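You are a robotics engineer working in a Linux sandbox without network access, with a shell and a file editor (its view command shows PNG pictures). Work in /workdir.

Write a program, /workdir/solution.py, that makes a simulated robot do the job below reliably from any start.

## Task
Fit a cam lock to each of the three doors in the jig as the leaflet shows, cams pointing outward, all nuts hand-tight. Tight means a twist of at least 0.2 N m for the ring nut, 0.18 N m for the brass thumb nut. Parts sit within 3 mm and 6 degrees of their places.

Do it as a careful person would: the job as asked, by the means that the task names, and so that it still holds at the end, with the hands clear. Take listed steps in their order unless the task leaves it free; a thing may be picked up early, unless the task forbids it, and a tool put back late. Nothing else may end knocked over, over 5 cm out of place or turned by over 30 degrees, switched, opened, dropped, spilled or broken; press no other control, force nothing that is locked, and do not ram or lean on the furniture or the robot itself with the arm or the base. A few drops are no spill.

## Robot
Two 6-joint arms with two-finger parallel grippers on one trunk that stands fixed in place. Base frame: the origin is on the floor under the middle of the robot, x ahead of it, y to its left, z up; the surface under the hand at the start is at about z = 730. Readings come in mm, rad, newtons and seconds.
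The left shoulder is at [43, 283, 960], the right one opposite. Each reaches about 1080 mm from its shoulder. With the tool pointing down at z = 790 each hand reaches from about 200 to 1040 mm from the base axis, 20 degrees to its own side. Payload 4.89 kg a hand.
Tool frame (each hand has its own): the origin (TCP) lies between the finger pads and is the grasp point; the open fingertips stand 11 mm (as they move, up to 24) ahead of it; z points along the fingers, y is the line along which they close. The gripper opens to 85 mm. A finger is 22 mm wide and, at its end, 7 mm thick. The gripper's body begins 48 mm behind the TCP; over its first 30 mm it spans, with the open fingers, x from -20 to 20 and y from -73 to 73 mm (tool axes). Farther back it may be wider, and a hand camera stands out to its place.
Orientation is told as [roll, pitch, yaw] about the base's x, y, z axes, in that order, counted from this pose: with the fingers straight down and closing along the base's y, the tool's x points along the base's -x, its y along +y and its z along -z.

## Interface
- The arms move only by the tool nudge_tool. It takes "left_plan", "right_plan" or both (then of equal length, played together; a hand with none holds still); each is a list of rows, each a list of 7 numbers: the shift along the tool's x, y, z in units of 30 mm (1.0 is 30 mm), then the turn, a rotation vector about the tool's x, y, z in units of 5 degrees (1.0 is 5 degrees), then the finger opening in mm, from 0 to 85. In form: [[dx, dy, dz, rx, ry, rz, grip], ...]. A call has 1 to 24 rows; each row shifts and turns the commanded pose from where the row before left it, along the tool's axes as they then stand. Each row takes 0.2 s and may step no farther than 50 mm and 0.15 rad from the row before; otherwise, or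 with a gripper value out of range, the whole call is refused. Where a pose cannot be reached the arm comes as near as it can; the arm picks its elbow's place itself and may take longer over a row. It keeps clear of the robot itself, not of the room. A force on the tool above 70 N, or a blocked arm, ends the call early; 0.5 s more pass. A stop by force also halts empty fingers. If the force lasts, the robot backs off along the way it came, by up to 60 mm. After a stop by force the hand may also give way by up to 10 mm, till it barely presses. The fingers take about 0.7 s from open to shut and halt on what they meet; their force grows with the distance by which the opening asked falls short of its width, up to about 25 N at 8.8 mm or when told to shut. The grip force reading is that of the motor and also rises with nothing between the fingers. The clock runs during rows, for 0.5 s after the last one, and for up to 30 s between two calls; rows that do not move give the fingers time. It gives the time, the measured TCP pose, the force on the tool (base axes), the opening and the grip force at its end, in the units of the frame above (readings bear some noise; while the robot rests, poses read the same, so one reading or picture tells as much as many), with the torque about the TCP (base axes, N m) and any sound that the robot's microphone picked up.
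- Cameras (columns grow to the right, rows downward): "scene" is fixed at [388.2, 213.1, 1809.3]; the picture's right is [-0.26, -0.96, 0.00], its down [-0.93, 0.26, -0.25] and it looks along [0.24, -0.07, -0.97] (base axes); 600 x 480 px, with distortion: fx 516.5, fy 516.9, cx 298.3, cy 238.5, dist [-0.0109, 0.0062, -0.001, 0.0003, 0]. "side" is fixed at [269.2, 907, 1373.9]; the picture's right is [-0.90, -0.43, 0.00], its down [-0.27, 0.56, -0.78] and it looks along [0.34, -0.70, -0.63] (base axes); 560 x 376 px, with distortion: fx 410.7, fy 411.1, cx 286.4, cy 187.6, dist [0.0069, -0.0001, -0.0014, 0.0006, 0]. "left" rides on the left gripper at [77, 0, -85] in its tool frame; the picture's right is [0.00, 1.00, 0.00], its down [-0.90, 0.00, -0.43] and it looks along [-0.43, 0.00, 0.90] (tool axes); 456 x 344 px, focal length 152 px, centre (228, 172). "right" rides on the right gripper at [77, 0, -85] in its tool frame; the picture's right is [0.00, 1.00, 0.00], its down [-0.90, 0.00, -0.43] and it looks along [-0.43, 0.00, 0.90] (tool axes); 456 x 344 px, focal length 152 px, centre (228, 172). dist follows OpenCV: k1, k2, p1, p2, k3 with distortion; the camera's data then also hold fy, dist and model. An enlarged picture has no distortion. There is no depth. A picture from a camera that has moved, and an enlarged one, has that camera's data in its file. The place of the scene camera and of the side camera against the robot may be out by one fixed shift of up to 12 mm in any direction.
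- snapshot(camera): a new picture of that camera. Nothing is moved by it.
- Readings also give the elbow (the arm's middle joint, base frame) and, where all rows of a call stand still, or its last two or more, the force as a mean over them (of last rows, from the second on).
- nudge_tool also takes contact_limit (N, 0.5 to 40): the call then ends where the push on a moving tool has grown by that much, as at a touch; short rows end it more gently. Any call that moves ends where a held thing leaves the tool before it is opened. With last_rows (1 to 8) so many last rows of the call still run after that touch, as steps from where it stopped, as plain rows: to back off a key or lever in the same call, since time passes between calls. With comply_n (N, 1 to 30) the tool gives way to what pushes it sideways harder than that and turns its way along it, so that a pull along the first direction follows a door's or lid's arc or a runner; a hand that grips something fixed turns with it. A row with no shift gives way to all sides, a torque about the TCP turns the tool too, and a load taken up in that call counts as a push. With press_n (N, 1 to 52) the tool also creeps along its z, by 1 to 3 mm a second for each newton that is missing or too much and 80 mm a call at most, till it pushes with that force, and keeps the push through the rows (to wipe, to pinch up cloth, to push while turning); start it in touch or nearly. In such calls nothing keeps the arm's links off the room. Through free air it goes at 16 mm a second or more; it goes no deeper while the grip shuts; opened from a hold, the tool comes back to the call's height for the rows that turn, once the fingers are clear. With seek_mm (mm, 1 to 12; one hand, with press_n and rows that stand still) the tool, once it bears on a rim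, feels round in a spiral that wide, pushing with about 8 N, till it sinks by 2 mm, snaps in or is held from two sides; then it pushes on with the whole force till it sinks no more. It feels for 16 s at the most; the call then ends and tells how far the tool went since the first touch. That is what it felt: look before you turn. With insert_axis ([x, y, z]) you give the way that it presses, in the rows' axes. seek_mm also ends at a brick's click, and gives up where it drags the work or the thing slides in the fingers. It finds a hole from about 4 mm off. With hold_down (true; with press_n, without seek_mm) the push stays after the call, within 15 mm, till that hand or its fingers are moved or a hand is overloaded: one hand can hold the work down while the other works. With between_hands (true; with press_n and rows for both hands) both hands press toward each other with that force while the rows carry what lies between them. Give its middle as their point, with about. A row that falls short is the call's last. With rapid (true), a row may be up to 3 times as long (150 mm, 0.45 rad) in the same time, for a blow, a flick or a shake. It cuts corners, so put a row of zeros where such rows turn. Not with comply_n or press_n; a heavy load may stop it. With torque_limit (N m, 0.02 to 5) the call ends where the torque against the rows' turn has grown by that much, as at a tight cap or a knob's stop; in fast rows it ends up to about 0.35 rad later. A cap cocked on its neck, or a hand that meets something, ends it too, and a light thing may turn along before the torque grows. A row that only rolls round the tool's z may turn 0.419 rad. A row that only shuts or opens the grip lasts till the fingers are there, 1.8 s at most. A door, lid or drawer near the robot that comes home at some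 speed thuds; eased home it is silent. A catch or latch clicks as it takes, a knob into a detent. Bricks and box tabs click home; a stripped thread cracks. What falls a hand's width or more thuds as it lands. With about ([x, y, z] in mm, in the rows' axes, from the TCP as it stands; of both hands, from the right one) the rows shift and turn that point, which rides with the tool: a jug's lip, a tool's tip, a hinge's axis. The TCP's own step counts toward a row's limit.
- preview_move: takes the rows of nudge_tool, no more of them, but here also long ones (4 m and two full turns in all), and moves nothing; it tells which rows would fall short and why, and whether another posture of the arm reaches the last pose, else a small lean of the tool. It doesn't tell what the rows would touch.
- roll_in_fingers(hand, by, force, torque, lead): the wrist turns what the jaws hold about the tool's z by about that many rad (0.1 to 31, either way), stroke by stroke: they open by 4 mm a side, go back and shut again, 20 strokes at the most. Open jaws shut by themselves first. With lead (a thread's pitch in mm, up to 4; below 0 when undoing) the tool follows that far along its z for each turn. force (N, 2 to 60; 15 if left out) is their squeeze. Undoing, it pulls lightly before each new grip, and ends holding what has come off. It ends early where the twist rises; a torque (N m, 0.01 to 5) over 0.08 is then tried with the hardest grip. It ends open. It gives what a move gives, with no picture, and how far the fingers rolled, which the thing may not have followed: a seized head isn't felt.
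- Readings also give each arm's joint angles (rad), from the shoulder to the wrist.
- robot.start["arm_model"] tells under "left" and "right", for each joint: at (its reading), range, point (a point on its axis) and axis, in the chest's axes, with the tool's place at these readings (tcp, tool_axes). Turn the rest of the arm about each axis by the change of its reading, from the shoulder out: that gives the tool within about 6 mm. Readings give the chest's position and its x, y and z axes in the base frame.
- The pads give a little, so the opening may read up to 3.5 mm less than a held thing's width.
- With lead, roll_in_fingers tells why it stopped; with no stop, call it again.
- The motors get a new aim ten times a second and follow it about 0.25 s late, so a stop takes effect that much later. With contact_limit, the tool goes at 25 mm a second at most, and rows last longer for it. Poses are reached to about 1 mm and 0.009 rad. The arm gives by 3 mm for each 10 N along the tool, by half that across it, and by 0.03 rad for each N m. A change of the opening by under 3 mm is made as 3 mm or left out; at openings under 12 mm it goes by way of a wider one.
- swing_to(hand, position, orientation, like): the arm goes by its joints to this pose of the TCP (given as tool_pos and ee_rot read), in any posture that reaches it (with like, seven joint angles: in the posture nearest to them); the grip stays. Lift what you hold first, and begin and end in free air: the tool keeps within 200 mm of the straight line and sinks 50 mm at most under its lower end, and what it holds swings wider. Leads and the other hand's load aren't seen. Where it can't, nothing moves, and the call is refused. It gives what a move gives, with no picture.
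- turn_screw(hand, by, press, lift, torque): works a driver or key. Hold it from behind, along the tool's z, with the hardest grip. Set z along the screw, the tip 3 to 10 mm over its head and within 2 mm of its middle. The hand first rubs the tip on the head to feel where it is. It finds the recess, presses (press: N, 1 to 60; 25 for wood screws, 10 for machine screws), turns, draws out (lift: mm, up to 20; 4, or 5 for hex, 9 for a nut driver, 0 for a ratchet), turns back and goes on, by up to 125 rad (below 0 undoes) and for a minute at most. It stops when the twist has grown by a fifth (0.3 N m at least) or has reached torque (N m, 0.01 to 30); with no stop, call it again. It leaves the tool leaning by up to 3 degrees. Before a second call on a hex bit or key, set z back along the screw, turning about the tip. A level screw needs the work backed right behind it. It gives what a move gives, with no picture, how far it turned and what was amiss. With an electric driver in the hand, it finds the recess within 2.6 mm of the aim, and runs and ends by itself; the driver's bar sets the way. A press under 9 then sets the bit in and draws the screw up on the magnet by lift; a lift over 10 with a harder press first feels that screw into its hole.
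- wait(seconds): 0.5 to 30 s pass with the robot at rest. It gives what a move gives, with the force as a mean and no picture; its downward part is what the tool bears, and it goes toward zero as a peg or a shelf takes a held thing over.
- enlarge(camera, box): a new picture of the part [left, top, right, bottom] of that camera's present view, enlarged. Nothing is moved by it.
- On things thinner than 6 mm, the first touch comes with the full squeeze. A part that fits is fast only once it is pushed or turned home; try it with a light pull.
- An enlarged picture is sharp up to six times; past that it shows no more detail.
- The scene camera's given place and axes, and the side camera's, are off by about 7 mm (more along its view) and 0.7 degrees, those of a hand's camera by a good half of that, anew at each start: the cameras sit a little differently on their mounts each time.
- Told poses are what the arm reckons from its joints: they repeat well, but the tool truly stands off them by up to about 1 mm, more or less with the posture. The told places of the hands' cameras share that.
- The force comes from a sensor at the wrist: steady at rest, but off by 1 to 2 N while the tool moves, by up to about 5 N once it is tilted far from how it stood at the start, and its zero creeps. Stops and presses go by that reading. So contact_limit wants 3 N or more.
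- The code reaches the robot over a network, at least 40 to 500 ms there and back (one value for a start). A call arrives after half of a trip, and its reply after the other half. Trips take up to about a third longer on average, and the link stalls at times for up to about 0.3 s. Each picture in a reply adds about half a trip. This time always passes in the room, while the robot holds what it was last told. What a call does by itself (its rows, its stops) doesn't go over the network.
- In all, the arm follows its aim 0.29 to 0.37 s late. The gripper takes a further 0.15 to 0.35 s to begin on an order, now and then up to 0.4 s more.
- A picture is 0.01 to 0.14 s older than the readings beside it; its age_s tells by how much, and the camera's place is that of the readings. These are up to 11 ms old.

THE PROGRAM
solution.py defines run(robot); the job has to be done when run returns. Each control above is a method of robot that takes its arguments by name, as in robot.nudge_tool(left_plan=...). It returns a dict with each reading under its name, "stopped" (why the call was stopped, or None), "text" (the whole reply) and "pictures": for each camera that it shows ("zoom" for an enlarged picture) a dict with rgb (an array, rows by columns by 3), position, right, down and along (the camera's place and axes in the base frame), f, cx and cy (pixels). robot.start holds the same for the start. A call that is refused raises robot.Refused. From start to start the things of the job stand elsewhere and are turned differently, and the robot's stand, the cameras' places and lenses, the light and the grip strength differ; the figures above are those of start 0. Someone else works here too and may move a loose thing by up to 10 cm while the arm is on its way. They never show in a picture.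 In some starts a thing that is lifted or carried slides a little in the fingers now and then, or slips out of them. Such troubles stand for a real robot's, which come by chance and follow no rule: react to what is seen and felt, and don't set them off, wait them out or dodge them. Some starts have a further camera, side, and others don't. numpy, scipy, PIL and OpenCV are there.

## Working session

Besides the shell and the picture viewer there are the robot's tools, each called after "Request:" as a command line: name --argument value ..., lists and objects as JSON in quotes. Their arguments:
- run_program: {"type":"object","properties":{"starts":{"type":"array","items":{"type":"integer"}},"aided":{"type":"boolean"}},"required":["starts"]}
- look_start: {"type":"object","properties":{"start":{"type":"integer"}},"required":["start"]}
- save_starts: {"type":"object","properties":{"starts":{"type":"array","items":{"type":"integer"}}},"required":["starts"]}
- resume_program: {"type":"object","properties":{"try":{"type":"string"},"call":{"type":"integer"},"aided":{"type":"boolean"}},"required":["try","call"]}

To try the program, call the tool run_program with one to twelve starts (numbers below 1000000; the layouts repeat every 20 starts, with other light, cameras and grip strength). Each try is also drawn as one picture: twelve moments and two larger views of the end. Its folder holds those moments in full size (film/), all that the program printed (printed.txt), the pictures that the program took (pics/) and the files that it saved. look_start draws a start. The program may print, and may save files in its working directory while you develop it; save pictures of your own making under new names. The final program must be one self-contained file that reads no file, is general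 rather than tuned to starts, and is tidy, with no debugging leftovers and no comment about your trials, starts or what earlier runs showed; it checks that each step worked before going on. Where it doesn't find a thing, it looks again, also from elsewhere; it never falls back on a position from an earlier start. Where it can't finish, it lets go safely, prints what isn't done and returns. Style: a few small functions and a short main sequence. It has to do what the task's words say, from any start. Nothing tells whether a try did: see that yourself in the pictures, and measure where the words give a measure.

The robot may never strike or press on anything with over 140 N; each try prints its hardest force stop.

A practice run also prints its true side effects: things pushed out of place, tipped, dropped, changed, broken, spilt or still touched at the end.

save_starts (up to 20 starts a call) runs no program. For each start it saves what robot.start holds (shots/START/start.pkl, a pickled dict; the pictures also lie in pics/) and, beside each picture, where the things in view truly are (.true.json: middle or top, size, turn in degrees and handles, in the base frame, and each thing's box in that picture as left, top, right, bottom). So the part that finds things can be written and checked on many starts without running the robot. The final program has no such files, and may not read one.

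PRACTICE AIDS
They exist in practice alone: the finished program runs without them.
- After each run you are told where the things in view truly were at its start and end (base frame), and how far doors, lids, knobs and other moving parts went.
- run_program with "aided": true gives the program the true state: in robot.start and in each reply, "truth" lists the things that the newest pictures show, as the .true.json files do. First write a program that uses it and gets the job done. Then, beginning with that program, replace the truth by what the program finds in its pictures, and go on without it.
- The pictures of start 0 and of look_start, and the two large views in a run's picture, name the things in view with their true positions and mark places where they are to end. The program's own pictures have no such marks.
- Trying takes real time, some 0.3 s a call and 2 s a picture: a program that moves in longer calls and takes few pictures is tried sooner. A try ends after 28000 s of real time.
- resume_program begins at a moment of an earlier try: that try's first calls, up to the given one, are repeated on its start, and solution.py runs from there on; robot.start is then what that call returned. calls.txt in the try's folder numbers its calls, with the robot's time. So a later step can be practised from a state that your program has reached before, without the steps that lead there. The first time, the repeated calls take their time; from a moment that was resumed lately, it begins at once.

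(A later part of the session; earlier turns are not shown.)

View /workdir/runs/056_start262/film.png

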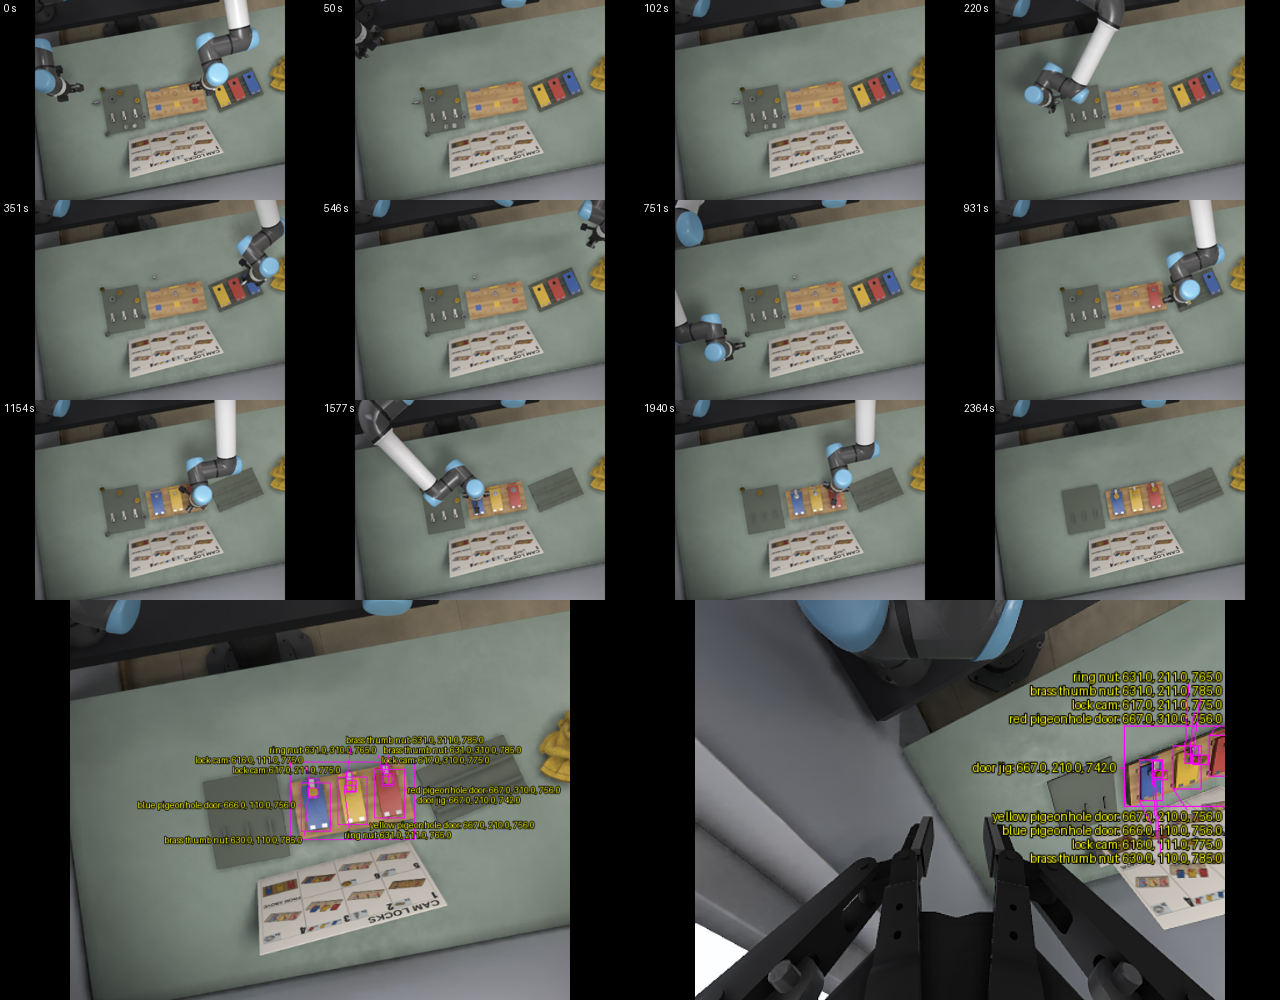

